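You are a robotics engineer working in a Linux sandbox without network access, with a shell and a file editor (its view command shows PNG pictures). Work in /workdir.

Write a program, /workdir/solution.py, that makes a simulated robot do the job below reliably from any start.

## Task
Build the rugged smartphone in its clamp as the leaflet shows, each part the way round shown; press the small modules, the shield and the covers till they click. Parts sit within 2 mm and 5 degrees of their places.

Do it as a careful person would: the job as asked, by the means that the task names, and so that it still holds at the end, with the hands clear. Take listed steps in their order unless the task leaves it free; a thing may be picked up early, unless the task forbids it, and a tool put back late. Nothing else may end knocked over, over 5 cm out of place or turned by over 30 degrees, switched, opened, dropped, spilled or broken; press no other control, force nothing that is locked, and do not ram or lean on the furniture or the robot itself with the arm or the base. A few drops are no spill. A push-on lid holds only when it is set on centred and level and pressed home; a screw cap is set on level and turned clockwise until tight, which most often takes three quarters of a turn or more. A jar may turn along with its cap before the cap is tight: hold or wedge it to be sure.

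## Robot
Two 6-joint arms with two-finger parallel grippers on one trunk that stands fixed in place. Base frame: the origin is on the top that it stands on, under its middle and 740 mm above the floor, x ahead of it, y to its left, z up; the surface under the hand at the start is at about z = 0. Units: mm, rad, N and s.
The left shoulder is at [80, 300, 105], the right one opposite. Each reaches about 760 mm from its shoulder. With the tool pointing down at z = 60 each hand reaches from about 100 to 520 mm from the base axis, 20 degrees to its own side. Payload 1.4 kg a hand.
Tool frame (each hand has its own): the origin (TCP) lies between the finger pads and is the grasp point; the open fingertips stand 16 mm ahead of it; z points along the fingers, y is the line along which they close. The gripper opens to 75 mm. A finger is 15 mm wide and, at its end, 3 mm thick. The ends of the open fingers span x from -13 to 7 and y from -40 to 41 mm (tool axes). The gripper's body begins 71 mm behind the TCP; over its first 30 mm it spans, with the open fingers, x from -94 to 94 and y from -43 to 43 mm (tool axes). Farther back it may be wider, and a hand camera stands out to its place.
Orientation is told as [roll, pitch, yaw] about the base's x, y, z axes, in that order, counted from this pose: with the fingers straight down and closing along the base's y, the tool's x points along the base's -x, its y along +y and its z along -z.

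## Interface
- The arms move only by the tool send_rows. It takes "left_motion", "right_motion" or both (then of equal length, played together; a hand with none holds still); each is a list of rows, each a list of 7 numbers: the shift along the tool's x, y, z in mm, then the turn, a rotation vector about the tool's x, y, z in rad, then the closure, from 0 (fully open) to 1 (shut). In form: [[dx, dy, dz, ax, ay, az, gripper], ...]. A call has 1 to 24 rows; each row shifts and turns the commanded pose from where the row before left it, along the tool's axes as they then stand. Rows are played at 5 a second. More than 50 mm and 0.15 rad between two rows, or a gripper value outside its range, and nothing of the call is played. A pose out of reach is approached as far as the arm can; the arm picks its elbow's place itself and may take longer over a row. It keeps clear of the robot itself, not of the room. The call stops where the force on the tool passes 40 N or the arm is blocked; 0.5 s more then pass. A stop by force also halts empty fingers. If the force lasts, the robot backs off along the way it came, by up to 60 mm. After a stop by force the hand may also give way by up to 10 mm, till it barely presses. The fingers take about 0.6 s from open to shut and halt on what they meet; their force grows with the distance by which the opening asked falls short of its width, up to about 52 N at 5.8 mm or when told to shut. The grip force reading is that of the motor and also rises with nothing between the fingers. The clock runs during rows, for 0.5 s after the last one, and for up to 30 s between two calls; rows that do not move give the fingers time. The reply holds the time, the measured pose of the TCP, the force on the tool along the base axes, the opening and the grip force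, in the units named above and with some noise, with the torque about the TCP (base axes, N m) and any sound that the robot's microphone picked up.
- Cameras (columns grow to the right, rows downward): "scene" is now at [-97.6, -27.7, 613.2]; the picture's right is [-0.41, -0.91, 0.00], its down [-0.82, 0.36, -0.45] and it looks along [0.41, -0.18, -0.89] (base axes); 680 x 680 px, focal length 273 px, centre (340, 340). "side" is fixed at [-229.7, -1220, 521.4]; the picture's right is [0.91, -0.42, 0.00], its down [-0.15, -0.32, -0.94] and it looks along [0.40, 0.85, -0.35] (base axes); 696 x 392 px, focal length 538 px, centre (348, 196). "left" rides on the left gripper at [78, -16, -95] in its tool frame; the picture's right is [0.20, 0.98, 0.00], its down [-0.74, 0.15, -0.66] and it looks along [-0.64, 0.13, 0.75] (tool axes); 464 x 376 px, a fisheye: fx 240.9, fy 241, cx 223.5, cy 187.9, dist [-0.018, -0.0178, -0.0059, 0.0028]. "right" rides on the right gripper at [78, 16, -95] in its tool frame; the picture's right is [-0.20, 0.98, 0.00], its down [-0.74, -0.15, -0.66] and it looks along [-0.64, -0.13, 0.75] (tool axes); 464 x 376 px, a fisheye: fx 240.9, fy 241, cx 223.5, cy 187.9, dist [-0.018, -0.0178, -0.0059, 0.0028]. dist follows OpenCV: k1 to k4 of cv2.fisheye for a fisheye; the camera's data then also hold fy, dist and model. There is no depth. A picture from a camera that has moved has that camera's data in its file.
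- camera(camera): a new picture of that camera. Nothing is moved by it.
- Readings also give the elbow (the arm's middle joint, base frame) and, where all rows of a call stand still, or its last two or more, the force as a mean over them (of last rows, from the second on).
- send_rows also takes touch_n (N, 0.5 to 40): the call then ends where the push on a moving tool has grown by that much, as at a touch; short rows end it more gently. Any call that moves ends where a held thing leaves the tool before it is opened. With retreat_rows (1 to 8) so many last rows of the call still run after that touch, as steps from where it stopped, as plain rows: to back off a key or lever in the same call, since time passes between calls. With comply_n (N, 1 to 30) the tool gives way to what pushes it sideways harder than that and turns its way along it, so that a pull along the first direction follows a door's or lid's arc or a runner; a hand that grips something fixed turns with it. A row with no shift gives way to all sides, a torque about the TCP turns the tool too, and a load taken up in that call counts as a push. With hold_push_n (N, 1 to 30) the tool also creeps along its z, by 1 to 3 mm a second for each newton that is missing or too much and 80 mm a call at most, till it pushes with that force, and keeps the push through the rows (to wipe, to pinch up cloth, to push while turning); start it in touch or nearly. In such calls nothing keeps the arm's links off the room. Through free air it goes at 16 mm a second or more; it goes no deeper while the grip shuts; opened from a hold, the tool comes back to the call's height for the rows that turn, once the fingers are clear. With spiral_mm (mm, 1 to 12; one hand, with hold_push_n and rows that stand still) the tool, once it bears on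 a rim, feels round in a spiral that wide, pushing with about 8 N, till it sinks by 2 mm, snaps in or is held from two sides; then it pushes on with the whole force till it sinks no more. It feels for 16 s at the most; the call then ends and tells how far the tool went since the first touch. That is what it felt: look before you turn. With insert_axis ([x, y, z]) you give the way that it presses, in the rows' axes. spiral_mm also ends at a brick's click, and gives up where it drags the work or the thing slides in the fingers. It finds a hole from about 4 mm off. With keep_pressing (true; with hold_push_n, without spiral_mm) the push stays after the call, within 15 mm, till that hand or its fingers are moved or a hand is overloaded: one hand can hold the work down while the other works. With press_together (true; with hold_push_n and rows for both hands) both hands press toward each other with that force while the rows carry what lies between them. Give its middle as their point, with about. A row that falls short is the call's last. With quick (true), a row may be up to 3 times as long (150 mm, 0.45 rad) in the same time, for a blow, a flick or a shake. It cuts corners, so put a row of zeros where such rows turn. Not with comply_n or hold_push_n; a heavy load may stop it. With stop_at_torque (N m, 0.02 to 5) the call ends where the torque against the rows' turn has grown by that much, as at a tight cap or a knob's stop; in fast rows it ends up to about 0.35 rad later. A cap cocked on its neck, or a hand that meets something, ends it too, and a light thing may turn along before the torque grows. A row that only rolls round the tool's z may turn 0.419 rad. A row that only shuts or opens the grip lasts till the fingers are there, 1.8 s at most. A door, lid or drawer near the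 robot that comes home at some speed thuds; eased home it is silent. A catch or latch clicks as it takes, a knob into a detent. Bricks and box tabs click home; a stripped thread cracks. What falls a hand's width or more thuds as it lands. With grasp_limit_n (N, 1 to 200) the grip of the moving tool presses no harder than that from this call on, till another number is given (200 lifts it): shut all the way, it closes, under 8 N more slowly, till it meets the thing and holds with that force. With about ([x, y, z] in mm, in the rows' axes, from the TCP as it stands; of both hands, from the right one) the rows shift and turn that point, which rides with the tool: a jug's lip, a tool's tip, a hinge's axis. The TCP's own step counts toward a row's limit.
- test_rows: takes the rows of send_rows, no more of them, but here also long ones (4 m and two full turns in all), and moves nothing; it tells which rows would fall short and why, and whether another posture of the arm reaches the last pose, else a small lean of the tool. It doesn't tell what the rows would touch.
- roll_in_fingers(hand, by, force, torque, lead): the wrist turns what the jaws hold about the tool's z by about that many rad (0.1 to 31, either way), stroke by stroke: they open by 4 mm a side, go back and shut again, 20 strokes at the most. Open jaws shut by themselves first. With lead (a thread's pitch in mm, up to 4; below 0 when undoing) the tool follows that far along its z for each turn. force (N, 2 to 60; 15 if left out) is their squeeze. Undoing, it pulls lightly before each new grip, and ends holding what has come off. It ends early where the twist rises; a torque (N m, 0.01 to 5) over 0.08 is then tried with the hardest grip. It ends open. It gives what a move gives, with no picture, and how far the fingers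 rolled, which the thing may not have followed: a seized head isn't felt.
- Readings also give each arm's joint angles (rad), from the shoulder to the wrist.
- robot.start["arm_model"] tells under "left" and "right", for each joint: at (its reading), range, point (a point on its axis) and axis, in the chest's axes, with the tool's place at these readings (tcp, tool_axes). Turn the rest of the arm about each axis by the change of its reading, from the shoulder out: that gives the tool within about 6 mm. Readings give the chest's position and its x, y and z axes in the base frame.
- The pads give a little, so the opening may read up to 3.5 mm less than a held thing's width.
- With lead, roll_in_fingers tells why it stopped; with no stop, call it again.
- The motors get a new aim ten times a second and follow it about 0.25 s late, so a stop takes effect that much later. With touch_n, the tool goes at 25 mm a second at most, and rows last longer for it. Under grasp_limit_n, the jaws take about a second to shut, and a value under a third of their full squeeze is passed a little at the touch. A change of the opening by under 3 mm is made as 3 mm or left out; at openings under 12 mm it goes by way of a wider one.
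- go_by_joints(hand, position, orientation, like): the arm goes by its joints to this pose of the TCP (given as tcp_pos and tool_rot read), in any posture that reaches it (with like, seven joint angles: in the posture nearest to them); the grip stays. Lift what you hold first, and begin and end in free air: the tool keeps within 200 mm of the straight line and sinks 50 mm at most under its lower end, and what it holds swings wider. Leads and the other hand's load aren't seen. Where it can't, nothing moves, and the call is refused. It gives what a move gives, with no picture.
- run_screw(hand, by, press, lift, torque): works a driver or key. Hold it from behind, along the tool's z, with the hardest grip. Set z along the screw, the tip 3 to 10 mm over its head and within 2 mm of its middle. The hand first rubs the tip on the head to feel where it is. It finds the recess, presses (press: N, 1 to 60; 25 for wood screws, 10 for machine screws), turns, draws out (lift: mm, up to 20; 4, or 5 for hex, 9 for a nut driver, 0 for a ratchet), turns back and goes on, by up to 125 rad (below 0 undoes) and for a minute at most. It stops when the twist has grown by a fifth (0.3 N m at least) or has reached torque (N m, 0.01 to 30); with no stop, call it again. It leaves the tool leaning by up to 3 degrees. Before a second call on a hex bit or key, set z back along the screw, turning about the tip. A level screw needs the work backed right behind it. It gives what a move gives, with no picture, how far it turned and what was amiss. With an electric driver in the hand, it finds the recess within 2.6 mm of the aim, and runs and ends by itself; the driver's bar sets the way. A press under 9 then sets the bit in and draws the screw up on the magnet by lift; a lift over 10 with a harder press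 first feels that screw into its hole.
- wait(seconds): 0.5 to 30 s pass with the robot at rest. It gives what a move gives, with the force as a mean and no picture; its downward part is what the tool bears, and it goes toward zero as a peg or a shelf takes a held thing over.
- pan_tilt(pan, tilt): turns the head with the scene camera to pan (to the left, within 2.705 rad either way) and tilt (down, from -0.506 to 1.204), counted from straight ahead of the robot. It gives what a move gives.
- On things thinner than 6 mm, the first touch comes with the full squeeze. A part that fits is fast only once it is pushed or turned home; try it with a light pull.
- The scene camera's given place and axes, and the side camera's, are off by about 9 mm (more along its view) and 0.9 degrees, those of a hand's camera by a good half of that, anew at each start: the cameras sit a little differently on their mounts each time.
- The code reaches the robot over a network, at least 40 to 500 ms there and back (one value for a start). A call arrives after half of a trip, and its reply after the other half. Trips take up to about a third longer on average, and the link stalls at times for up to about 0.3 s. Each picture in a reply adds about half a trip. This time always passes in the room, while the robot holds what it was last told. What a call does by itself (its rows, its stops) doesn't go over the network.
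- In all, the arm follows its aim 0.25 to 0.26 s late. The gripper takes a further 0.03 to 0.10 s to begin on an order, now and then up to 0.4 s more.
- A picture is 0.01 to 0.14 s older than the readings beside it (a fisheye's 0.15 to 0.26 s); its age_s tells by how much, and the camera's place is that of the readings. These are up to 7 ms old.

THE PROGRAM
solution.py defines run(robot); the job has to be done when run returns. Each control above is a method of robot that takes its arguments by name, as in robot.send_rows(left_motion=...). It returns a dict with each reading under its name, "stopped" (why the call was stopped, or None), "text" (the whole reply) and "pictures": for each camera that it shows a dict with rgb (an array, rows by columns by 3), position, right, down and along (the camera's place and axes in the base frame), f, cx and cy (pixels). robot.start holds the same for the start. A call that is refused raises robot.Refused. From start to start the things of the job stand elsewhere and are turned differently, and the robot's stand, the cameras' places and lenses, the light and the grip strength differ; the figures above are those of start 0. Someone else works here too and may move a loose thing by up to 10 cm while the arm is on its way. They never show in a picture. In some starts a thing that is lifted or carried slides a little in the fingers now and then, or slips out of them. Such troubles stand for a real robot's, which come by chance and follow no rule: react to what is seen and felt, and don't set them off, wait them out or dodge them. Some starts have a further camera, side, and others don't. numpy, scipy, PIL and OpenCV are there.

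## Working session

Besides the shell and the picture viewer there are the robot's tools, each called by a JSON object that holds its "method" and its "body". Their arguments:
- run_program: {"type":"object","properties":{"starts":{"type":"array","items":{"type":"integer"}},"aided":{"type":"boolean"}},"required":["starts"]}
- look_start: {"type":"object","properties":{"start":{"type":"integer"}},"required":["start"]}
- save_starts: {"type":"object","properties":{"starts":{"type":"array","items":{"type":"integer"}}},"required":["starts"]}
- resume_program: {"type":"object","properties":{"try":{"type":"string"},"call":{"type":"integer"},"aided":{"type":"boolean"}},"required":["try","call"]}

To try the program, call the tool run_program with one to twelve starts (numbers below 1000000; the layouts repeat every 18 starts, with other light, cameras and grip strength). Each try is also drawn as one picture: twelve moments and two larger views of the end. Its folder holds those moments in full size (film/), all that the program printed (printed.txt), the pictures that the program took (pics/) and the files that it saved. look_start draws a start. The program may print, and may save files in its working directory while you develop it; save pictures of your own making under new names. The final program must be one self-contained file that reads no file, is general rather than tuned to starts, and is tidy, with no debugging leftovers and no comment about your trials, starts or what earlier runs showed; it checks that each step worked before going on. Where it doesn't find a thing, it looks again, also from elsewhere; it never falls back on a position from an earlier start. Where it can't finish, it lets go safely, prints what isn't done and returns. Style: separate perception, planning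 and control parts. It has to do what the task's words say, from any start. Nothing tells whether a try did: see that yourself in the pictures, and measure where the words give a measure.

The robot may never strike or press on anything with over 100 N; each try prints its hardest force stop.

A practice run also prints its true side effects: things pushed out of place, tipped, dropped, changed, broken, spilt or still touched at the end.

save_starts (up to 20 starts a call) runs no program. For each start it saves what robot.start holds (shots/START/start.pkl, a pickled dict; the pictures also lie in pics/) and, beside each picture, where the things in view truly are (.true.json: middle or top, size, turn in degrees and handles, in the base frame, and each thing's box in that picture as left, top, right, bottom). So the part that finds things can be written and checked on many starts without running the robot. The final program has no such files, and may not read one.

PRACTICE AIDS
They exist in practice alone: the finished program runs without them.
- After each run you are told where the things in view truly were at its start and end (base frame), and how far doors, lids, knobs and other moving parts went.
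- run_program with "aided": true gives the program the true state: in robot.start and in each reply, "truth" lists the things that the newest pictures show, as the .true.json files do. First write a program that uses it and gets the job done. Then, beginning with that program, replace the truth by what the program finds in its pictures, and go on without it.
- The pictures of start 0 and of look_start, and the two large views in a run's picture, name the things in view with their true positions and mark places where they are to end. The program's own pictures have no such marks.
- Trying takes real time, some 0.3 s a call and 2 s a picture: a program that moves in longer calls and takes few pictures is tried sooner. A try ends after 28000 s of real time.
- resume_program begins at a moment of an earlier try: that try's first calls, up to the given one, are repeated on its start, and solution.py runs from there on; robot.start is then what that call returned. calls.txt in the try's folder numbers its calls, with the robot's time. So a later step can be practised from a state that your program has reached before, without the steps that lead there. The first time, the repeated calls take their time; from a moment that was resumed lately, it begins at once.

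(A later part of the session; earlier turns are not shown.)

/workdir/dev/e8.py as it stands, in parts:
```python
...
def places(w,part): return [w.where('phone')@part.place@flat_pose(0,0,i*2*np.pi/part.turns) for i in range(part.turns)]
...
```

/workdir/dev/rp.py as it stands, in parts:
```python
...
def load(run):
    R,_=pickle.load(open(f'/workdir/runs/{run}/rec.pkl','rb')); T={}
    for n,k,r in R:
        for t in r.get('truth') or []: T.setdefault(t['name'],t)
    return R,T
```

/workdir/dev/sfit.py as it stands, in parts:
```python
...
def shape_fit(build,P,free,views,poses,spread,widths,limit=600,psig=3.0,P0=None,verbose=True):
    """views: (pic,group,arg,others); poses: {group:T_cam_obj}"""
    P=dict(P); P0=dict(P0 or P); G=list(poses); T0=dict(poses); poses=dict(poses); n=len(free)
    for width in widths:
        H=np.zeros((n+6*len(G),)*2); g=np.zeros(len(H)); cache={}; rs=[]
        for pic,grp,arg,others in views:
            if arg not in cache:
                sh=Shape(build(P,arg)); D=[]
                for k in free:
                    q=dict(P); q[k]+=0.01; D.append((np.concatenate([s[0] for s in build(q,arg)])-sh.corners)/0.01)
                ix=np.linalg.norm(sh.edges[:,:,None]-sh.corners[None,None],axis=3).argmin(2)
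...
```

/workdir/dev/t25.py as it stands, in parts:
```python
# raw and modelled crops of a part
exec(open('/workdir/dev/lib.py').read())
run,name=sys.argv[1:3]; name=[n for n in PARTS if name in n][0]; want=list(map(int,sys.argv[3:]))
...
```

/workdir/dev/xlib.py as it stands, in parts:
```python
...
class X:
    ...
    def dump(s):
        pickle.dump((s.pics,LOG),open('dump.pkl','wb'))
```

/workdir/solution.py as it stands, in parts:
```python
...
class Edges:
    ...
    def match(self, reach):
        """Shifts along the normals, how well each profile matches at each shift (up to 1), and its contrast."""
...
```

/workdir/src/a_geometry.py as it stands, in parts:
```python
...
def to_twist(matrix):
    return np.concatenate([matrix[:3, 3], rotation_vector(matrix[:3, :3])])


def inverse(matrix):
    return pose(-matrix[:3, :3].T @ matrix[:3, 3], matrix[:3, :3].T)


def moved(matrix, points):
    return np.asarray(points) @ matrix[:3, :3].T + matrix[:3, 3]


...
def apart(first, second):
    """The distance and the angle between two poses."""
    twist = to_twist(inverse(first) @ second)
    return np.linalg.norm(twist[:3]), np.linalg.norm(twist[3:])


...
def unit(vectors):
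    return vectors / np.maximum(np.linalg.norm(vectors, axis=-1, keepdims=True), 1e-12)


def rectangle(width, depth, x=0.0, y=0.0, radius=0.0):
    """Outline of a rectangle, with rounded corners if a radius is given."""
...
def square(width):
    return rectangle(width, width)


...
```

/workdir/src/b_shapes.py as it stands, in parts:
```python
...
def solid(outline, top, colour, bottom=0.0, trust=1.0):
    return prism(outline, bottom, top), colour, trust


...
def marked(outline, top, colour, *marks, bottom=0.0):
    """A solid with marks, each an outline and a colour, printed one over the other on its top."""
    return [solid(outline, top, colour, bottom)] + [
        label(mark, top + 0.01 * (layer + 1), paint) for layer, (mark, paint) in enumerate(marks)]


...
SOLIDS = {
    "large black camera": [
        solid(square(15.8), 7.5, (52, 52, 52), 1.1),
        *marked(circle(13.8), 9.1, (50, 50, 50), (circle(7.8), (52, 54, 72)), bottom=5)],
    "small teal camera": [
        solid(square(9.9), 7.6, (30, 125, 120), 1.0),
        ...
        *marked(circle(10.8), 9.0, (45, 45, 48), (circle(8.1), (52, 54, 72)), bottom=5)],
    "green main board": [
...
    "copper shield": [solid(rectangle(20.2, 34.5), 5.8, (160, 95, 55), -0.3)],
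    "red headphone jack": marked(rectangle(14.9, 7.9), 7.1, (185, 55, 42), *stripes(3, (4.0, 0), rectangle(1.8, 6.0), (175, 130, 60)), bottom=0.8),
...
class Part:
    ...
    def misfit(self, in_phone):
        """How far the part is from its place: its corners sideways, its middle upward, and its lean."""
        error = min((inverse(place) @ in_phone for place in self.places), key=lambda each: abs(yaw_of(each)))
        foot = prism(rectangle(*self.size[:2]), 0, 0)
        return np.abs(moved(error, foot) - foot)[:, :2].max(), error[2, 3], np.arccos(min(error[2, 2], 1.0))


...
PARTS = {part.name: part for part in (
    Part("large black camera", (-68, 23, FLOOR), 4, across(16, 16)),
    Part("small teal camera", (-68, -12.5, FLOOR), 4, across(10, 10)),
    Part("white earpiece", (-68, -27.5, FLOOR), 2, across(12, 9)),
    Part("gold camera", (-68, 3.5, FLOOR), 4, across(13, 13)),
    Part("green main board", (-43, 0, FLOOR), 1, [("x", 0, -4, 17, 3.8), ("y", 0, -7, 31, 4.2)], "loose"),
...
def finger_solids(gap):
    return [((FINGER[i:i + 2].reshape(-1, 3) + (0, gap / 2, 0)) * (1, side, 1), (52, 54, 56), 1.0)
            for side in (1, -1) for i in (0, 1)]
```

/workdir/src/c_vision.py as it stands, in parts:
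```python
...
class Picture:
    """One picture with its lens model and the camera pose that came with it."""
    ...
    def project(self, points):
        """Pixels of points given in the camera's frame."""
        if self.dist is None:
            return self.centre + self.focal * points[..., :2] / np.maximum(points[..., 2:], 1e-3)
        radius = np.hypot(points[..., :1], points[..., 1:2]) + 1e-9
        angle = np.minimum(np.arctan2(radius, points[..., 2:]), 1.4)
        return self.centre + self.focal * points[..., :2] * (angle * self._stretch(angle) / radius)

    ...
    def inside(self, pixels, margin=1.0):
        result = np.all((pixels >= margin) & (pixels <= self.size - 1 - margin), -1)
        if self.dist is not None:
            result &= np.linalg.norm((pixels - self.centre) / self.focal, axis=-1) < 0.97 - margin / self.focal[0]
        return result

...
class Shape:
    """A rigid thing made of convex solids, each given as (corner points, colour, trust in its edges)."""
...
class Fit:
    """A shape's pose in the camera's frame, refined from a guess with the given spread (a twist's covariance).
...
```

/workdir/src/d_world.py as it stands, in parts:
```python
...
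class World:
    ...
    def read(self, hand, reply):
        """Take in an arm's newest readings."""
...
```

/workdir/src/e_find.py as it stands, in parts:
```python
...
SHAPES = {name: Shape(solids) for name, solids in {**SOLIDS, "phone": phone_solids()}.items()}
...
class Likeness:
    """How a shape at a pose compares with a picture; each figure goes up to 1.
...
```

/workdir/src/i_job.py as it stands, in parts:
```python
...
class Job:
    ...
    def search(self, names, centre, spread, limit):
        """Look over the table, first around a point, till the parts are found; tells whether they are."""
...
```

View /workdir/dev/v/z0.png

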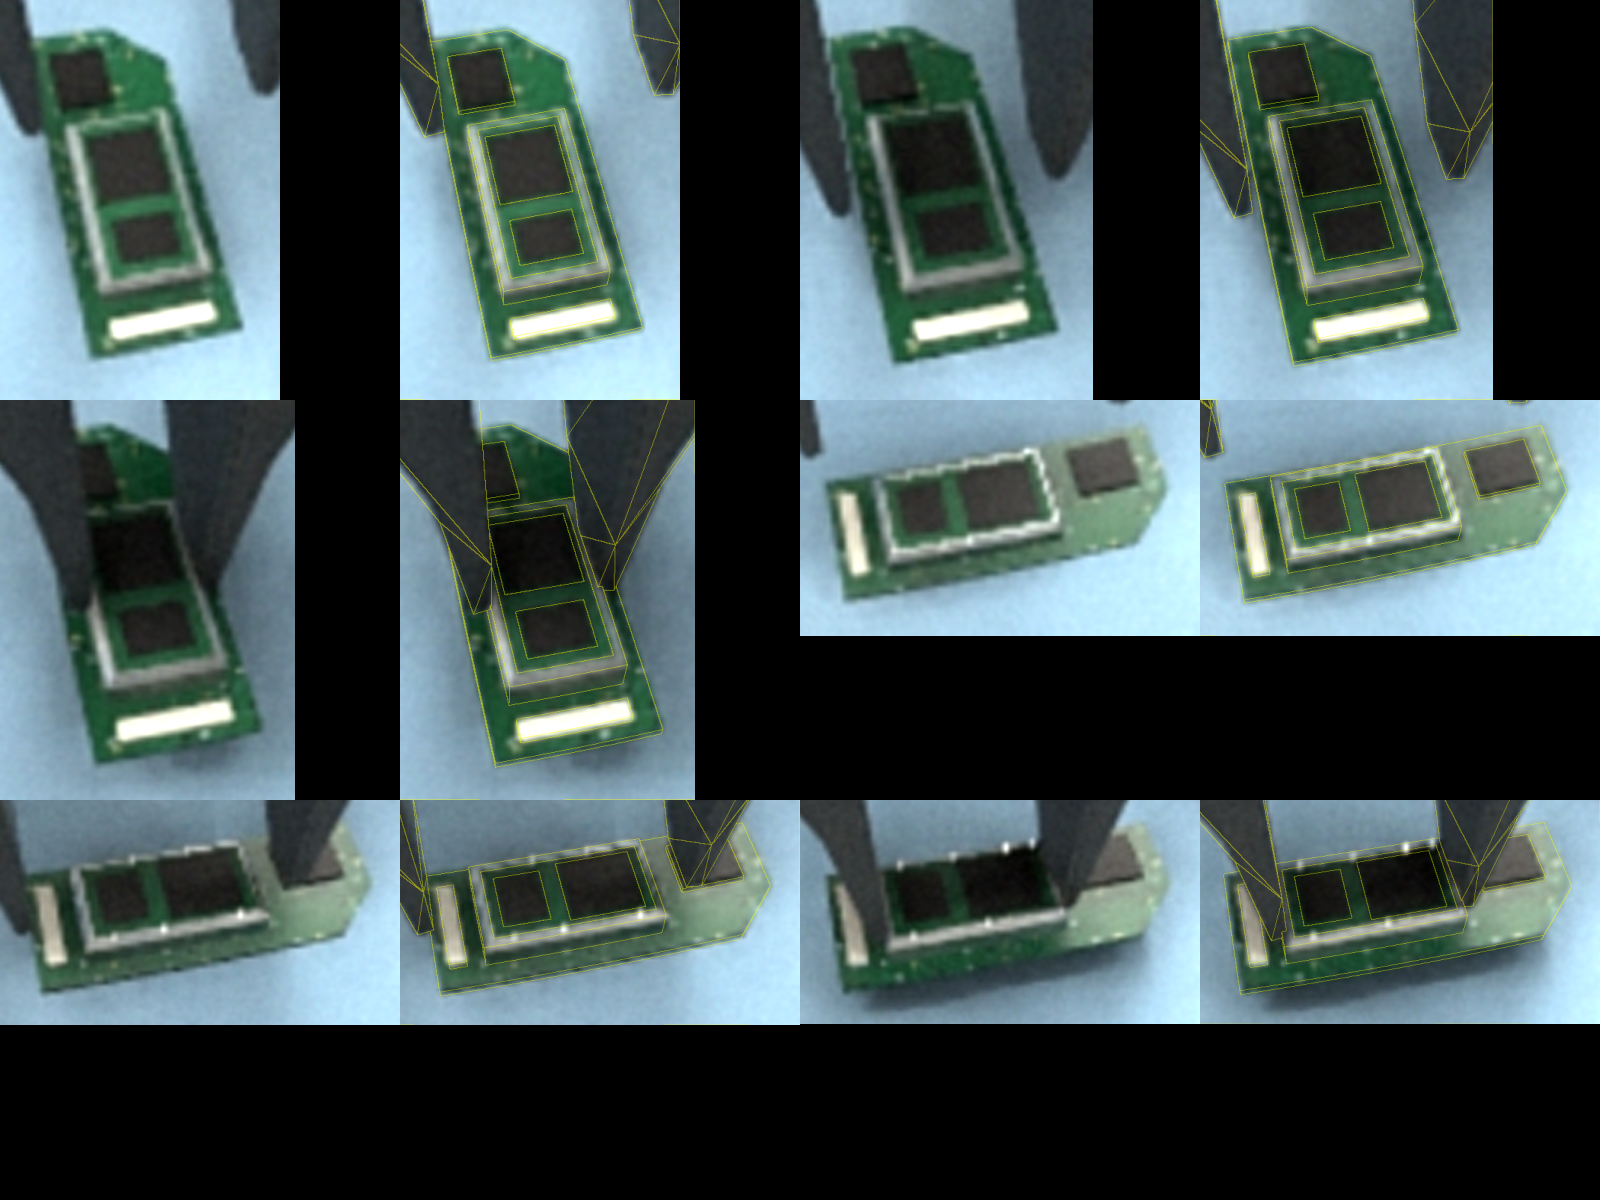

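```bash
cd /workdir && python - <<'E'
p='/workdir/src/b_shapes.py'; s=open(p).read()
a=s.index('    "green main board": ['); b=s.index('    "copper shield"')
s=s[:a]+'''    "green main board": [
        solid([(12.0, 22.1), (3.2, 31.0), (-12.0, 31.0), (-12.0, -31.0), (12.0, -31.0)], 2.8, (45, 105, 65), 1.0),
        *marked(rectangle(16.7, 30.8, 0, -7.0), 7.2, (170, 172, 175), (rectangle(13.7, 27.6, 0, -6.9), (45, 105, 65)),
                (rectangle(11.9, 13.0, 0, -1.2), (52, 52, 52)), (rectangle(10.1, 8.0, 0, -14.8), (52, 52, 52)), bottom=2.8),
        solid(rectangle(10.0, 12.0, -4.0, 20.2), 3.8, (52, 52, 52), 2),
        solid(rectangle(16.0, 3.0, 0, -27.2), 4.2, (205, 205, 200), 2)],
'''+s[b:]
open(p,'w').write(s)
E
cat > dev/gather.py <<'E'
# gather.py run...: keeps a few near views of each part from a run in dev/views/RUN.pkl
exec(open('/workdir/dev/lib.py').read()); os.makedirs('/workdir/dev/views',exist_ok=True)
for run in sys.argv[1:]:
    R,V=pickle.load(open(f'/workdir/runs/{run}/rec.pkl','rb')); keep={}; C=collections.defaultdict(list); rng=np.random.default_rng(0)
    for v in V:
        idx,h,tag,gaps,E=v[:5]; T={t['name']:t for t in R[idx][2].get('truth') or []}; p=None
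        for n in E:
            if n not in PARTS or n not in T: continue
            X,S=E[n]; t=T[n]
            if X[2,3]<=0 or np.linalg.norm(X[:3,3])>210 or np.sqrt(S[0,0])>1.2: continue
            p=p or Picture(R[idx][2]['pictures'][h],h)
            if p.inside(p.project(moved(X,SHAPES[n].corners))).mean()<0.8: continue
            rel=inverse(E['phone'][0])@X; z=t['foot_top_z'][0]; inhand=np.linalg.norm((inverse(E[h][0])@X)[:3,3])<32 and R[idx][2].get(h+'_grip_force',0)>10
            B=[(Shape(finger_solids(gaps[h]),True),E[h][0])]+[(SHAPES[k],E[k][0]) for k in E if k in SHAPES and k!=n and np.linalg.norm(E[k][0][:3,3]-X[:3,3])<(200 if k=='phone' else 90)]
            if tag==n and not(z==0 or z==PARTS[n].places[0][2,3]): kind='held'
            elif z==0 and t['tilt']==0: kind='table'
            elif z==PARTS[n].places[0][2,3] and t['tilt']==0 and PARTS[n].misfit(rel)[0]<2: kind='seated'
            else: continue
            if Likeness(p,SHAPES[n],X,B).shown<0.6: continue
            C[n,kind].append(v)
    out=[]
    for (n,kind),L in C.items():
        for i in rng.permutation(len(L))[:8 if kind=='seated' else 4]:
            v=L[i]; keep[v[0]]=R[v[0]][2]['pictures'][v[1]]; out.append((n,kind,v[:5]))
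    pickle.dump((keep,out),open(f'/workdir/dev/views/{run}.pkl','wb')); print(run,len(keep),len(out)); del R,V
E
cat > dev/refine.py <<'E'
# refine.py part [write]: fits the decimal literals of a part's entry in SOLIDS to the gathered views
exec(open('/workdir/dev/lib.py').read()); exec(open('/workdir/dev/sfit.py').read())
def gather(name,N=110):
    C=[]
    for f in sorted(glob.glob('/workdir/dev/views/*.pkl')):
        keep,out=pickle.load(open(f,'rb'))
        for n,kind,(idx,h,tag,gaps,E) in out:
            if n==name: C.append((keep[idx],kind,idx,h,gaps,E))
    rng=np.random.default_rng(0); out=[]
    for i in rng.permutation(len(C)):
        data,kind,idx,h,gaps,E=C[i]; p=Picture(data,h); T,S=E[name]
        A={n:(SHAPES[n],E[n][0]) for n in E if n in SHAPES and np.linalg.norm(E[n][0][:3,3]-T[:3,3])<(200 if n=='phone' else 90)}; A[h]=(Shape(finger_solids(gaps[h]),True),E[h][0])
        if kind=='seated':
            P=Fit(p,SHAPES['phone'],E['phone'][0],E['phone'][1]+np.diag(np.square([.2,.2,.2,.002,.002,.002])),[b for n,b in A.items() if n!='phone'],(2,1.5),900).pose
            T=min((P@pl for pl in PARTS[name].places),key=lambda X:apart(X,T)[1]); S=np.diag(np.square([.35,.35,.25,.003,.003,.3/PARTS[name].radius+.003]))
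        else: e=inverse(T)[:3,3]; S=S+np.diag(np.square([.5,.5,.5]+[.004 if kind=='table' else .03]*2+[.015])); S[:3,:3]+=np.outer(unit(e),unit(e))*1.5
        B=[b for n,b in A.items() if n!=name]; f=Fit(p,SHAPES[name],T,S,B,(4,2,1.5),300)
        if f.support>0.45 and f.count>60: out.append((p,f.pose,T,S,B,(0,idx,kind,kind=='seated'),f.support))
        if len(out)>=N: break
    return out
for name in [n for n in PARTS if sys.argv[1]=='all' or sys.argv[1] in n]:
    src=open('/workdir/src/b_shapes.py').read(); a=src.index('    "%s": '%name)+len(name)+8; m=re.compile(r',\n(    "|\})').search(src,a); text=src[a:m.start()]
    nums=list(re.finditer(r'-?\d+\.\d+',text)); P={i:float(x.group()) for i,x in enumerate(nums)}
    def fill(P,f='%r'):
        c=iter(range(999)); return re.sub(r'-?\d+\.\d+',lambda x:f%float(P[next(c)]),text)
    build=lambda P,arg: eval('('+fill(P)+')')
    G=gather(name); views=[(g[0],i,0,g[4]) for i,g in enumerate(G)]
    code=open('/workdir/dev/sfit.py').read().replace('T0=dict(poses);','T0={i:g[2] for i,g in enumerate(G_)};'); G_=G; exec(code)
    Q,poses=shape_fit(build,P,list(P),views,{i:g[1] for i,g in enumerate(G)},{i:g[3] for i,g in enumerate(G)},[1,.7,.5,.5,.5],limit=300,psig=0.5,verbose=False)
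    sh=Shape(build(Q,0)); sup=np.mean([Fit(g[0],sh,poses[i],g[3],g[4],(1.5,),300).support for i,g in enumerate(G)])
    off=lambda X:np.mean([to_twist(inverse(g[2])@X(i,g))[:3] for i,g in enumerate(G) if g[5][3]] or [np.zeros(3)],0)
    print(name,len(G),sum(g[5][3] for g in G),'seated off',off(lambda i,g:g[1]),off(lambda i,g:poses[i]),'support %.2f -> %.2f'%(np.mean([g[6] for g in G]),sup)); print('    ',' '.join('%.1f>%.1f'%(P[k],Q[k]) for k in P),flush=True)
    if len(sys.argv)>2: open('/workdir/src/b_shapes.py','w').write(src[:a]+fill(Q,'%.1f')+src[m.start():])
E
export OMP_NUM_THREADS=1; time (python dev/gather.py 015_start0 012_start12 012_start15 & python dev/gather.py 015_start3 010_start1 010_start2 010_start5 010_start9; wait); time python dev/refine.py board
```

```text
015_start3 106 109
010_start1 50 60
010_start2 46 60
010_start5 45 58
010_start9 46 59
015_start0 171 225
012_start12 87 135
012_start15 95 140
green main board 57 18 seated off [-0.13 -0.52 -0.04] [-0.12 -0.15 -0.06] support 0.69 -> 0.73
     12.0>12.0 22.1>22.1 3.2>3.0 31.0>31.2 -12.0>-12.1 31.0>31.1 -12.0>-12.1 -31.0>-31.5 12.0>12.0 -31.0>-31.4 2.8>1.5 1.0>0.1 16.7>16.7 30.8>30.9 -7.0>-7.3 7.2>7.1 13.7>13.7 27.6>27.7 -6.9>-7.0 11.9>12.3 13.0>13.3 -1.2>-1.2 10.1>10.6 8.0>8.2 -14.8>-15.0 2.8>1.3 10.0>10.1 12.0>12.3 -4.0>-4.0 20.2>20.0 3.8>2.8 16.0>16.0 3.0>2.9 -27.2>-27.5 4.2>3.2
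real	0m35.335s
user	0m57.346s
sys	0m1.978s

real	0m6.280s
user	0m6.149s
sys	0m0.116s
```

```bash
cd /workdir && export OMP_NUM_THREADS=1; cp src/b_shapes.py dev/b_shapes_v3.py; python dev/refine.py board write >/dev/null; python dev/refine.py all
```

```text
large black camera 69 31 seated off [-0.06 -0.11  0.02] [-0.07 -0.11  0.03] support 0.71 -> 0.71
     15.8>15.8 7.5>7.5 1.1>1.0 13.8>14.1 9.1>9.2 7.8>7.7
small teal camera 70 32 seated off [-0.15 -0.09  0.02] [-0.15 -0.09  0.01] support 0.72 -> 0.73
     9.9>9.9 7.6>7.6 1.0>0.8 7.8>8.0 8.9>8.8 6.0>6.6
white earpiece 61 24 seated off [ 0.14  0.07 -0.02] [0.14 0.03 0.01] support 0.78 -> 0.78
     12.0>12.0 9.0>9.0 7.2>7.1 7.8>7.9 3.8>3.8 0.7>0.5
gold camera 58 31 seated off [-0.12 -0.03  0.02] [-0.13 -0.03  0.03] support 0.73 -> 0.73
     13.0>12.9 7.6>7.6 1.4>1.2 10.8>10.9 9.0>8.9 8.1>8.9
green main board 57 18 seated off [-0.12 -0.22 -0.05] [-0.13 -0.12 -0.04] support 0.73 -> 0.73
     12.0>12.0 22.1>22.3 3.0>3.0 31.2>31.3 -12.1>-12.2 31.1>31.3 -12.1>-12.2 -31.5>-31.5 12.0>12.1 -31.4>-31.4 1.5>1.2 0.1>-0.2 16.7>16.8 30.9>30.9 -7.3>-7.4 7.1>7.0 13.7>13.7 27.7>27.8 -7.0>-7.0 12.3>12.5 13.3>13.4 -1.2>-1.1 10.6>11.4 8.2>8.4 -15.0>-15.2 1.3>1.0 10.1>10.2 12.3>12.5 -4.0>-4.1 20.0>20.1 2.8>2.5 16.0>16.1 2.9>3.0 -27.5>-27.5 3.2>2.9
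copper shield 54 16 seated off [-0.1  -0.03 -0.11] [-0.05 -0.06 -0.04] support 0.71 -> 0.72
     20.2>20.1 34.5>34.4 5.8>5.7 -0.3>-0.5
red headphone jack 64 24 seated off [-0.06  0.1   0.04] [-0.06  0.1   0.04] support 0.74 -> 0.74
     14.9>14.9 7.9>7.8 7.1>7.1 4.0>4.0 1.8>1.9 6.0>5.9 0.8>0.8
blue charging module 59 24 seated off [ 0.01 -0.05  0.04] [ 0.09 -0.02  0.07] support 0.72 -> 0.72
     13.1>13.2 22.3>22.3 1.3>1.2 12.5>12.6 14.6>14.6 6.5>6.3
loudspeaker 56 24 seated off [-0.06  0.08 -0.01] [-0.05  0.08  0.03] support 0.77 -> 0.77
     35.7>35.6 23.7>23.6 8.3>8.3 20.4>20.4 15.5>15.5 16.0>16.0 11.0>11.0 0.9>0.9
silver buzzer 44 16 seated off [-0.03 -0.01 -0.02] [-0.   -0.02 -0.02] support 0.68 -> 0.67
     19.4>19.6 9.5>9.4 6.6>6.5 10.0>10.0 7.1>7.2 0.6>0.5
yellow card reader 56 20 seated off [ 0.15 -0.04  0.05] [ 0.14 -0.04  0.03] support 0.78 -> 0.78
     16.0>16.0 6.9>6.9 12.1>12.1 1.0>0.9
silver battery 50 15 seated off [ 0.08 -0.24 -0.12] [ 0.11 -0.26 -0.05] support 0.72 -> 0.72
     54.2>54.1 64.7>64.7 8.8>8.8 54.4>54.4 7.4>7.4 28.3>28.3 0.0>0.0
black camera cover 41 12 seated off [-0.27 -0.07 -0.07] [-0.28 -0.11  0.05] support 0.73 -> 0.74
     56.1>55.6 78.5>78.1 7.4>7.3 8.2>8.4 1.4>1.2 21.8>21.9 55.7>55.3 -14.2>-14.0 6.5>6.2 5.1>5.1 14.2>14.1 15.5>15.5 -14.1>-14.0 23.2>23.2 12.5>12.4 -14.1>-14.0 3.6>3.6 9.4>9.4 -14.1>-14.0 -12.5>-12.5
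grey speaker cover 46 14 seated off [ 0.33 -0.12  0.18] [ 0.28 -0.13  0.04] support 0.71 -> 0.72
     49.6>49.7 78.3>78.3 7.6>7.5 8.2>8.4 0.9>1.0 24.2>24.1 54.7>54.5 -1.0>-1.0 3.1>3.0 4.3>4.1 13.6>13.6 3.4>3.4 15.9>15.9 1.4>1.4 -1.0>-0.9 17.7>17.8
orange battery door 40 9 seated off [-0.16  0.11 -0.03] [-0.15  0.14  0.01] support 0.72 -> 0.72
     58.0>58.0 78.3>78.4 8.3>8.2 0.9>1.1 17.8>17.8 44.2>44.2 4.0>4.1 13.1>13.0
```

```bash
cd /workdir && python - <<'E'
import re,glob,numpy as np
for f in ['runs/012_start12','runs/012_start15','runs/015_start0','runs/015_start3']+sorted(glob.glob('runs/01[013]_*')):
    try: L=open(f+'/log.txt').read().split('\n')
    except: continue
    o=[];last=None;part=''
    for l in L:
        if l.startswith('PART'): part=l.split()[2][:5]
        m=re.match(r'  [lr] t([\d.]+)',l)
        if m:
            t=float(m.group(1))
            if 'spiral' in l: o.append('%s:%.0f%s'%(part,t-last,'*' if 'snap' in l else '!' if 'sank' in l else ''))
            last=t
    print(f[5:],' '.join(o[:40]))
E
sed -n '/ease_in\|def run/,$p' runs/011_start13/solution.py | grep -n -i -E "spiral|off=|offset" | cut -c1-220 | head
```

```text
012_start12 black:4* teal:18 earpi:11* camer:3* main:18 shiel:18 headp:18 charg:5* right:12* card:6* batte:18 camer:11* batte:17 batte:17
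012_start15 black:5* teal:3* camer:4* main:18 shiel:18 headp:7* charg:4* right:18 buzze:5* card:18 batte:18 speak:18 speak:18 speak:17 batte:11! batte:20 batte:20Traceback (most recent call last):
  File "<stdin>", line 7, in <module>
IndexError: list index out of range
```

```bash
cd /workdir && python - <<'E'
import re,glob,numpy as np
for f in ['runs/015_start0','runs/015_start3']:
    L=open(f+'/log.txt').read().split('\n')
    o=[];last=None;part=''
    for l in L:
        if l.startswith('PART'): part=l.split()[-1][:5]
        m=re.match(r'  [lr] t([\d.]+)',l)
        if m:
            t=float(m.group(1))
            if 'spiral' in l: o.append('%s:%.0f%s'%(part,t-last,'*' if 'snap' in l else '!' if 'sank' in l else ''))
            last=t
    print(f[5:],' '.join(o[:40]))
E
python - <<'E'
import pickle
R,_=pickle.load(open('/workdir/runs/012_start15/rec.pkl','rb')); n=0
for a,k,r in R:
    if 'spiral_mm' in k:
        print([l for l in r['text'].split('\n') if not l.startswith(('t:','left_','right_','chest','head','left j','right j'))]); n+=1
        if n>7: break
E
grep -E "touch_n" -B3 -A2 runs/015_start0/log.txt | grep "^  [lr] t" | cut -c1-170 | head -30
```

```text
015_start0 camer:10* camer:3* earpi:3* camer:16* jack:5* modul:5* louds:18 louds:18 louds:18 louds:18 louds:18 louds:18 louds:19 buzze:4* reade:4*
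015_start3 camer:4* camer:18 camer:18 camer:18 camer:18 camer:17 camer:18 camer:8* earpi:18 camer:4* jack:19 jack:18 jack:18 jack:18 jack:19 jack:19 jack:19 jack:17 jack:17 jack:18 jack:18 jack:18 jack:19 jack:18 jack:18 jack:18 jack:18 jack:18 jack:18
['the left tool went since the first touch: [-0.6, -0.1, -1.1]', 'heard: snap', 'stopped in row 2 (left hand): it sank and bears again, or is held from two sides; the commanded pose is now the measured one']
['the left tool went since the first touch: [-0.3, -0.2, -0.8]', 'heard: snap', 'stopped in row 2 (left hand): it sank and bears again, or is held from two sides; the commanded pose is now the measured one']
['the left tool went since the first touch: [0.0, 0.3, -1.0]', 'heard: snap', 'stopped in row 2 (left hand): it sank and bears again, or is held from two sides; the commanded pose is now the measured one']
['the left tool went since the first touch: [-0.9, 0.3, -2.6]']
['the left tool went since the first touch: [0.3, -0.2, -0.1]']
['the left tool went since the first touch: [-0.4, -0.2, -1.0]', 'heard: snap', 'stopped in row 2 (left hand): it sank and bears again, or is held from two sides; the commanded pose is now the measured one']
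['the left tool went since the first touch: [-0.5, -0.1, -1.1]', 'heard: snap', 'stopped in row 2 (left hand): it sank and bears again, or is held from two sides; the commanded pose is now the measured one']
['the right tool went since the first touch: [0.2, 0.2, -0.7]']
  r t646.4 n1 [1.47 1.31 4.98] tip [262.54 -53.64 30.59] F (0.20 -0.20 0.10) gap 0.00   
  r t649.1 n2 [0.67 -3.3 84.93] touch_n tip [259.95 -54.04 28.26] F (-0.60 -0.80 1.20) gap 0.00 STOP the force on the tool changed by as much as was asked; the c HEARD sn
  r t650.0 n1 [-0.1 0.16 -6.51] tip [260.69 -53.12 29.63] F (0.00 0.40 -1.10) gap 0.00   
  r t650.8 n1 [-0.84 1.33 -9.31] tip [261.86 -52.39 38.04] F (2.30 1.90 -0.60) gap 0.00   
  r t1182.7 n1 [-0.34 -0.47 5.35] tip [290.19 -152.57 30.37] F (3.40 0.80 -0.70) gap 0.00   
  r t1185.0 n2 [-3.06 -0.43 84.94] touch_n tip [284.43 -154.41 24.74] F (-1.10 -0.70 1.30) gap 0.00 STOP the force on the tool changed by as much as was asked; the c HEAR
  r t1185.8 n1 [0.56 -0.72 -5.99] tip [288.34 -152.57 29.08] F (-1.70 -0.50 -0.80) gap 0.00   
  r t1186.7 n1 [1.95 3.88 -12.29] tip [292.25 -150.39 41.02] F (-0.10 0.10 -1.70) gap 0.00   
  r t1751.9 n1 [-0.56 0.18 5.37] tip [270.83 -29.66 40.27] F (1.30 3.20 0.30) gap 0.00   
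  r t1752.8 n1 [-0.29 0.95 1.22] tip [269.83 -29.06 39.] F (-0.40 -0.30 0.50) gap 0.00   
  r t1755.7 n2 [2.15 -0.66 84.97] touch_n tip [269.54 -30.2 36.25] F (0.20 1.30 0.30) gap 0.00 STOP the force on the tool changed by as much as was asked; the c HEARD sna
  r t1756.6 n1 [0.39 -1.05 -5.81] tip [270.2 -29.18 38.16] F (-2.60 -2.30 -1.00) gap 0.00   
  r t1757.5 n1 [-1.19 -1.13 -9.86] tip [270.94 -27.86 46.97] F (-0.60 0.50 0.00) gap 0.00   
  r t3357.1 n1 [-0.19 0.28 4.57] tip [269.02 -100.85 36.77] F (0.90 1.90 0.10) gap 0.00   
  r t3358.0 n1 [-0.63 0.52 -0.34] tip [269.85 -100.83 37.12] F (0.10 0.40 -0.10) gap 0.00   
  r t3360.6 n2 [0.83 -2.43 84.96] touch_n tip [264.52 -103.58 33.8] F (-0.80 -1.80 1.50) gap 0.00 STOP the force on the tool changed by as much as was asked; the c HEARD 
  r t3361.4 n1 [0.39 0.37 -5.93] tip [269.42 -99.98 38.] F (1.80 0.80 0.40) gap 0.00   
  r t3362.5 n1 [-4.83 3.56 -12.14] tip [275.12 -96.95 50.29] F (-1.40 -0.30 -0.50) gap 0.00   
```

```bash
cd /workdir && wc -l src/* dev/hooks.py && cat dev/mk.sh && cat src/a_geometry.py src/b_shapes.py
```

```text
   124 src/a_geometry.py
   155 src/b_shapes.py
   309 src/c_vision.py
   231 src/d_world.py
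   137 src/e_find.py
   188 src/f_sight.py
   311 src/g_plan.py
   115 src/h_hand.py
   365 src/i_job.py
    44 dev/hooks.py
  1979 total
#!/bin/bash
cd /workdir; for f in src/[a-y]_*.py; do cat $f; echo; echo; done | cat - dev/hooks.py "$@" > solution.py; python -m py_compile solution.py
import collections
import functools
import itertools
import re

import cv2
import numpy as np
from scipy import ndimage
from scipy.spatial import ConvexHull

# ======================================================================================
# Geometry. Poses are 4 x 4 matrices, twists are [shift in mm, rotation vector in rad].
# ======================================================================================

DEG = np.pi / 180
UP = np.array([0.0, 0.0, 1.0])
DOWN = np.diag([-1.0, 1.0, -1.0])


def rotation(vector):
    return cv2.Rodrigues(np.asarray(vector, float))[0]


def rotation_vector(matrix):
    skew = 0.5 * np.array([matrix[2, 1] - matrix[1, 2], matrix[0, 2] - matrix[2, 0], matrix[1, 0] - matrix[0, 1]])
    sine, cosine = np.linalg.norm(skew), 0.5 * (np.trace(matrix) - 1)
    if cosine < -0.9:
        return cv2.Rodrigues(np.ascontiguousarray(matrix))[0].ravel()
    return skew * (np.arctan2(sine, cosine) / sine if sine > 1e-12 else 1.0)


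def pose(position=(0, 0, 0), axes=np.eye(3)):
    result = np.eye(4)
    result[:3, :3], result[:3, 3] = axes, position
    return result


def flat_pose(x, y, yaw=0.0, z=0.0):
    return pose((x, y, z), rotation((0, 0, yaw)))


def from_twist(twist):
    return pose(twist[:3], rotation(twist[3:]))


def to_twist(matrix):
    return np.concatenate([matrix[:3, 3], rotation_vector(matrix[:3, :3])])


def inverse(matrix):
    return pose(-matrix[:3, :3].T @ matrix[:3, 3], matrix[:3, :3].T)


def moved(matrix, points):
    return np.asarray(points) @ matrix[:3, :3].T + matrix[:3, 3]


def shifted(matrix, shift):
    return pose(matrix[:3, 3] + shift, matrix[:3, :3])


def screw(axis, point, angle):
    """The motion that turns everything about an axis through a point."""
    turn = rotation(axis * angle)
    return pose(point - turn @ point, turn)


def adjoint(matrix):
    """Takes a twist given in the frame of a pose to the frame that the pose is given in."""
    turn, (x, y, z) = matrix[:3, :3], matrix[:3, 3]
    return np.block([[turn, np.array([[0, -z, y], [z, 0, -x], [-y, x, 0]]) @ turn], [np.zeros((3, 3)), turn]])


def yaw_of(matrix):
    return np.arctan2(matrix[1, 0], matrix[0, 0])


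def levelled(matrix):
    return flat_pose(matrix[0, 3], matrix[1, 3], yaw_of(matrix), matrix[2, 3])


def apart(first, second):
    """The distance and the angle between two poses."""
    twist = to_twist(inverse(first) @ second)
    return np.linalg.norm(twist[:3]), np.linalg.norm(twist[3:])


def wrapped(angle, period=2 * np.pi):
    return (angle + period / 2) % period - period / 2


def orthonormal(matrix):
    u, _, v = np.linalg.svd(matrix)
    return u @ v


def unit(vectors):
    return vectors / np.maximum(np.linalg.norm(vectors, axis=-1, keepdims=True), 1e-12)


def rectangle(width, depth, x=0.0, y=0.0, radius=0.0):
    """Outline of a rectangle, with rounded corners if a radius is given."""
    points = []
    for quarter, (sx, sy) in enumerate(((1, 1), (-1, 1), (-1, -1), (1, -1))):
        for angle in (quarter + np.linspace(0, 1, 4 if radius else 1)) * np.pi / 2:
            points.append((x + sx * (width / 2 - radius) + radius * np.cos(angle),
                           y + sy * (depth / 2 - radius) + radius * np.sin(angle)))
    return np.array(points)


def square(width):
    return rectangle(width, width)


def circle(diameter, x=0.0, y=0.0, corners=12):
    angles = (np.arange(corners) + 0.5) * 2 * np.pi / corners
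    radius = diameter / (1 + np.cos(np.pi / corners))
    return np.stack([x + radius * np.cos(angles), y + radius * np.sin(angles)], 1)


def prism(outline, bottom, top):
    return np.array([(x, y, z) for z in (bottom, top) for x, y in outline], float)


# ======================================================================================
# What the things look like. Each thing's frame has its origin in the middle of its foot;
# x runs along the phone toward its speaker end and y away from the robot, as in the leaflet.
# ======================================================================================

TABLE = np.array([112.0, 148.0, 178.0])
FLOOR = 18.0
LEAFLET_WIDTH, LEAFLET_HEIGHT, LEAFLET_LEAN = 420.0, 297.0, 26.8 * DEG


def solid(outline, top, colour, bottom=0.0, trust=1.0):
    return prism(outline, bottom, top), colour, trust


def label(outline, height, colour, trust=1.0):
    return solid(outline, height, colour, height - 0.1, trust)


def marked(outline, top, colour, *marks, bottom=0.0):
    """A solid with marks, each an outline and a colour, printed one over the other on its top."""
    return [solid(outline, top, colour, bottom)] + [
        label(mark, top + 0.01 * (layer + 1), paint) for layer, (mark, paint) in enumerate(marks)]


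def lens(diameter, x, y):
    return (circle(diameter, x, y), (170, 170, 172)), (circle(diameter - 3.0, x, y), (42, 45, 62))


def stripes(count, pitch, outline, colour):
    return [(outline + np.multiply(pitch, index - (count - 1) / 2), colour) for index in range(count)]


def ring(outer, inner, top, colour, bottom=0.0, trust=1.0):
    return [solid([outer[i - 1], outer[i], inner[i], inner[i - 1]], top, colour, bottom, trust) for i in range(len(outer))]


def cover_outline(width, depth, radius, side):
    """A cover for one end of the phone: the two corners on that side are round."""
    rounded, sharp = rectangle(width, depth, radius=radius), rectangle(width, depth)
    return np.vstack([rounded[rounded[:, 0] * side > 0], sharp[sharp[:, 0] * side < 0]])


SOLIDS = {
    "large black camera": [
        solid(square(15.8), 7.5, (52, 52, 52), 1.1),
        *marked(circle(13.8), 9.1, (50, 50, 50), (circle(7.8), (52, 54, 72)), bottom=5)],
    "small teal camera": [
        solid(square(9.9), 7.6, (30, 125, 120), 1.0),
        *marked(circle(7.8), 8.9, (45, 45, 48), (circle(6.0), (52, 54, 72)), bottom=5)],
    "white earpiece": marked(rectangle(12.0, 9.0), 7.2, (205, 205, 200), (rectangle(7.8, 3.8), (45, 45, 45)), bottom=0.7),
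    "gold camera": [
        solid(square(13.0), 7.6, (180, 145, 70), 1.4),
        *marked(circle(10.8), 9.0, (45, 45, 48), (circle(8.1), (52, 54, 72)), bottom=5)],
    "green main board": [
        solid([(12.0, 22.1), (3.0, 31.2), (-12.1, 31.1), (-12.1, -31.5), (12.0, -31.4)], 1.5, (45, 105, 65), 0.1),
        *marked(rectangle(16.7, 30.9, 0, -7.3), 7.1, (170, 172, 175), (rectangle(13.7, 27.7, 0, -7.0), (45, 105, 65)),
                (rectangle(12.3, 13.3, 0, -1.2), (52, 52, 52)), (rectangle(10.6, 8.2, 0, -15.0), (52, 52, 52)), bottom=1.3),
        solid(rectangle(10.1, 12.3, -4.0, 20.0), 2.8, (52, 52, 52), 2),
        solid(rectangle(16.0, 2.9, 0, -27.5), 3.2, (205, 205, 200), 2)],
    "copper shield": [solid(rectangle(20.2, 34.5), 5.8, (160, 95, 55), -0.3)],
    "red headphone jack": marked(rectangle(14.9, 7.9), 7.1, (185, 55, 42), *stripes(3, (4.0, 0), rectangle(1.8, 6.0), (175, 130, 60)), bottom=0.8),
    "blue charging module": [
        solid(rectangle(13.1, 22.3), 1.3, (35, 52, 105)),
        solid(rectangle(12.5, 14.6), 6.5, (45, 95, 185))],
    "loudspeaker": marked(rectangle(35.7, 23.7), 8.3, (72, 72, 74), (rectangle(20.4, 15.5), (185, 185, 188)),
                          (rectangle(16.0, 11.0), (48, 48, 48)), bottom=0.9),
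    "silver buzzer": marked(rectangle(19.4, 9.5), 6.6, (170, 172, 178), (rectangle(10.0, 7.1), (135, 75, 165)), bottom=0.6),
    "yellow card reader": marked(square(16.0), 6.9, (205, 178, 55), (square(12.1), (165, 168, 175)), bottom=1.0),
    "silver battery": marked(rectangle(54.2, 64.7), 8.8, (185, 185, 187), (rectangle(54.4, 7.4, 0, 28.3), (45, 95, 185)), bottom=0.0),
    "black camera cover": [
        solid(cover_outline(56.1, 78.5, 7.4, -1), 8.2, (48, 48, 50), 1.4),
        *marked(rectangle(21.8, 55.7, -14.2, 6.5, 5.1), 14.2, (72, 73, 78),
                *lens(15.5, -14.1, 23.2), *lens(12.5, -14.1, 3.6), *lens(9.4, -14.1, -12.5))],
    "grey speaker cover": [
        solid(cover_outline(49.6, 78.3, 7.6, 1), 8.2, (92, 95, 103), 0.9),
        *marked(rectangle(24.2, 54.7, -1.0, 3.1, 4.3), 13.6, (80, 83, 90),
                *stripes(5, (0, 3.4), rectangle(15.9, 1.4, -1.0, 17.7), (45, 46, 48)))],
    "orange battery door": [
        solid(rectangle(58.0, 78.3), 8.3, (205, 100, 42), 0.9),
        solid(rectangle(17.8, 44.2, 0, 0, 4.0), 13.1, (58, 58, 58))],
}


class Part:
    """place is the middle of its foot in the phone's frame. turns counts the ways round that look the same.

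    Each grip is (axis that the fingers close along, x, y, width, height of the fingertips over the foot).
    depth is how far the part sinks between what surrounds its place; squeeze is the grip's force."""

    def __init__(self, name, place, turns, grips, kind="module", depth=2.0, squeeze=35):
        self.name, self.turns, self.grips, self.depth, self.squeeze = name, turns, grips, depth, squeeze
        self.clicks, self.module = kind != "loose", kind == "module"
        self.places = [pose(place) @ flat_pose(0, 0, turn * 2 * np.pi / turns) for turn in range(turns)]
        self.corners = np.concatenate([points for points, _, _ in SOLIDS[name]])
        self.size = np.r_[np.ptp(self.corners[:, :2], axis=0), self.corners[:, 2].max()]
        self.radius = np.hypot(*self.size[:2]) / 2

    def misfit(self, in_phone):
        """How far the part is from its place: its corners sideways, its middle upward, and its lean."""
        error = min((inverse(place) @ in_phone for place in self.places), key=lambda each: abs(yaw_of(each)))
        foot = prism(rectangle(*self.size[:2]), 0, 0)
        return np.abs(moved(error, foot) - foot)[:, :2].max(), error[2, 3], np.arccos(min(error[2, 2], 1.0))


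def across(width, depth, height=3.2):
    return [("x", 0, 0, width, height), ("y", 0, 0, depth, height)]


# In the order of the leaflet's steps.
PARTS = {part.name: part for part in (
    Part("large black camera", (-68, 23, FLOOR), 4, across(16, 16)),
    Part("small teal camera", (-68, -12.5, FLOOR), 4, across(10, 10)),
    Part("white earpiece", (-68, -27.5, FLOOR), 2, across(12, 9)),
    Part("gold camera", (-68, 3.5, FLOOR), 4, across(13, 13)),
    Part("green main board", (-43, 0, FLOOR), 1, [("x", 0, -4, 17, 3.8), ("y", 0, -7, 31, 4.2)], "loose"),
    Part("copper shield", (-43, -7, FLOOR + 3), 2, across(21, 35, 2.2), "cover", depth=4.2),
    Part("red headphone jack", (69, -27, FLOOR), 2, across(15, 8)),
    Part("blue charging module", (70, -7, FLOOR), 2, across(12, 15)),
    Part("loudspeaker", (56, 20, FLOOR), 2, across(36, 24, 3.7)),
    Part("silver buzzer", (47, -26, FLOOR), 2, across(20, 10)),
    Part("yellow card reader", (46, -5, FLOOR), 4, across(16, 16)),
    Part("silver battery", (3, 0, FLOOR), 1, across(54, 64, 4.5), "loose", squeeze=22),
    Part("black camera cover", (-54, 0, 21), 1, [("x", -14, 0, 22, 9.8), ("y", -14, 6.5, 56, 9.8)], "cover"),
    Part("grey speaker cover", (57, 0, 21), 1, [("x", -1, 0, 24, 9.8), ("y", 0, 3, 55, 9.8)], "cover"),
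    Part("orange battery door", (3, 0, 21), 2, [("x", 0, 0, 18, 9.6), ("y", 0, 0, 44, 9.6)], "cover", depth=7.5))}


def phone_solids():
    """The empty phone in its clamp; the frame's origin is on the table under the phone's middle."""
    inner = rectangle(158.5, 72.1, radius=5)
    solids = [solid(rectangle(245.4, 86.9), 6.7, (150, 150, 152), trust=0.15),
              *[solid(rectangle(14, 53.8, side * 89.2), 17.9, (42, 88, 158), 6.7) for side in (1, -1)],
              solid(rectangle(5, 16, 107), 22, (150, 150, 152), 6.7, trust=0),
              solid(rectangle(8, 12, 118), 23, (40, 40, 40), 11, trust=0),
              solid(inner, FLOOR, (100, 102, 107), 14, trust=0),
              *ring(rectangle(164.5, 78.1, radius=8), inner, 22, (45, 46, 48), 14, trust=0.4),
              label(rectangle(17.8, 41.9, -43, -3, 1.5), FLOOR + 0.1, (152, 92, 50)),
              label(rectangle(49.7, 59.9, 3.05, 0, 1.5), FLOOR + 0.1, (57, 59, 65))]
    for part in PARTS.values():
        x, y, _ = part.places[0][:3, 3]
        if part.module:
            solids += [label(rectangle(6.6, 3.8, x, y), FLOOR + 0.14, (45, 45, 45)),
                       label(rectangle(3.8, 1.7, x, y), FLOOR + 0.24, (190, 165, 90))]
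    return solids


# Three cross sections of a finger in the tool's frame, from its tip back; y counts from the pad outward.
FINGER = np.array([[(6.5, -0.1, 13.5), (-3.5, -0.3, 12.7), (6.7, 2.6, 13.8), (-3.5, 2.4, 12.7)],
                   [(9.9, 0.3, -2.2), (-14.5, -0.1, 2.1), (7.5, 6.3, -9.8), (-9.8, 5.9, 2.0)],
                   [(18.8, 3.3, -61.3), (-52.7, 2.4, -41.5), (6.4, 25.9, -57.3), (-41.7, 27.0, -45.5)]])


def finger_solids(gap):
    return [((FINGER[i:i + 2].reshape(-1, 3) + (0, gap / 2, 0)) * (1, side, 1), (52, 54, 56), 1.0)
            for side in (1, -1) for i in (0, 1)]
```

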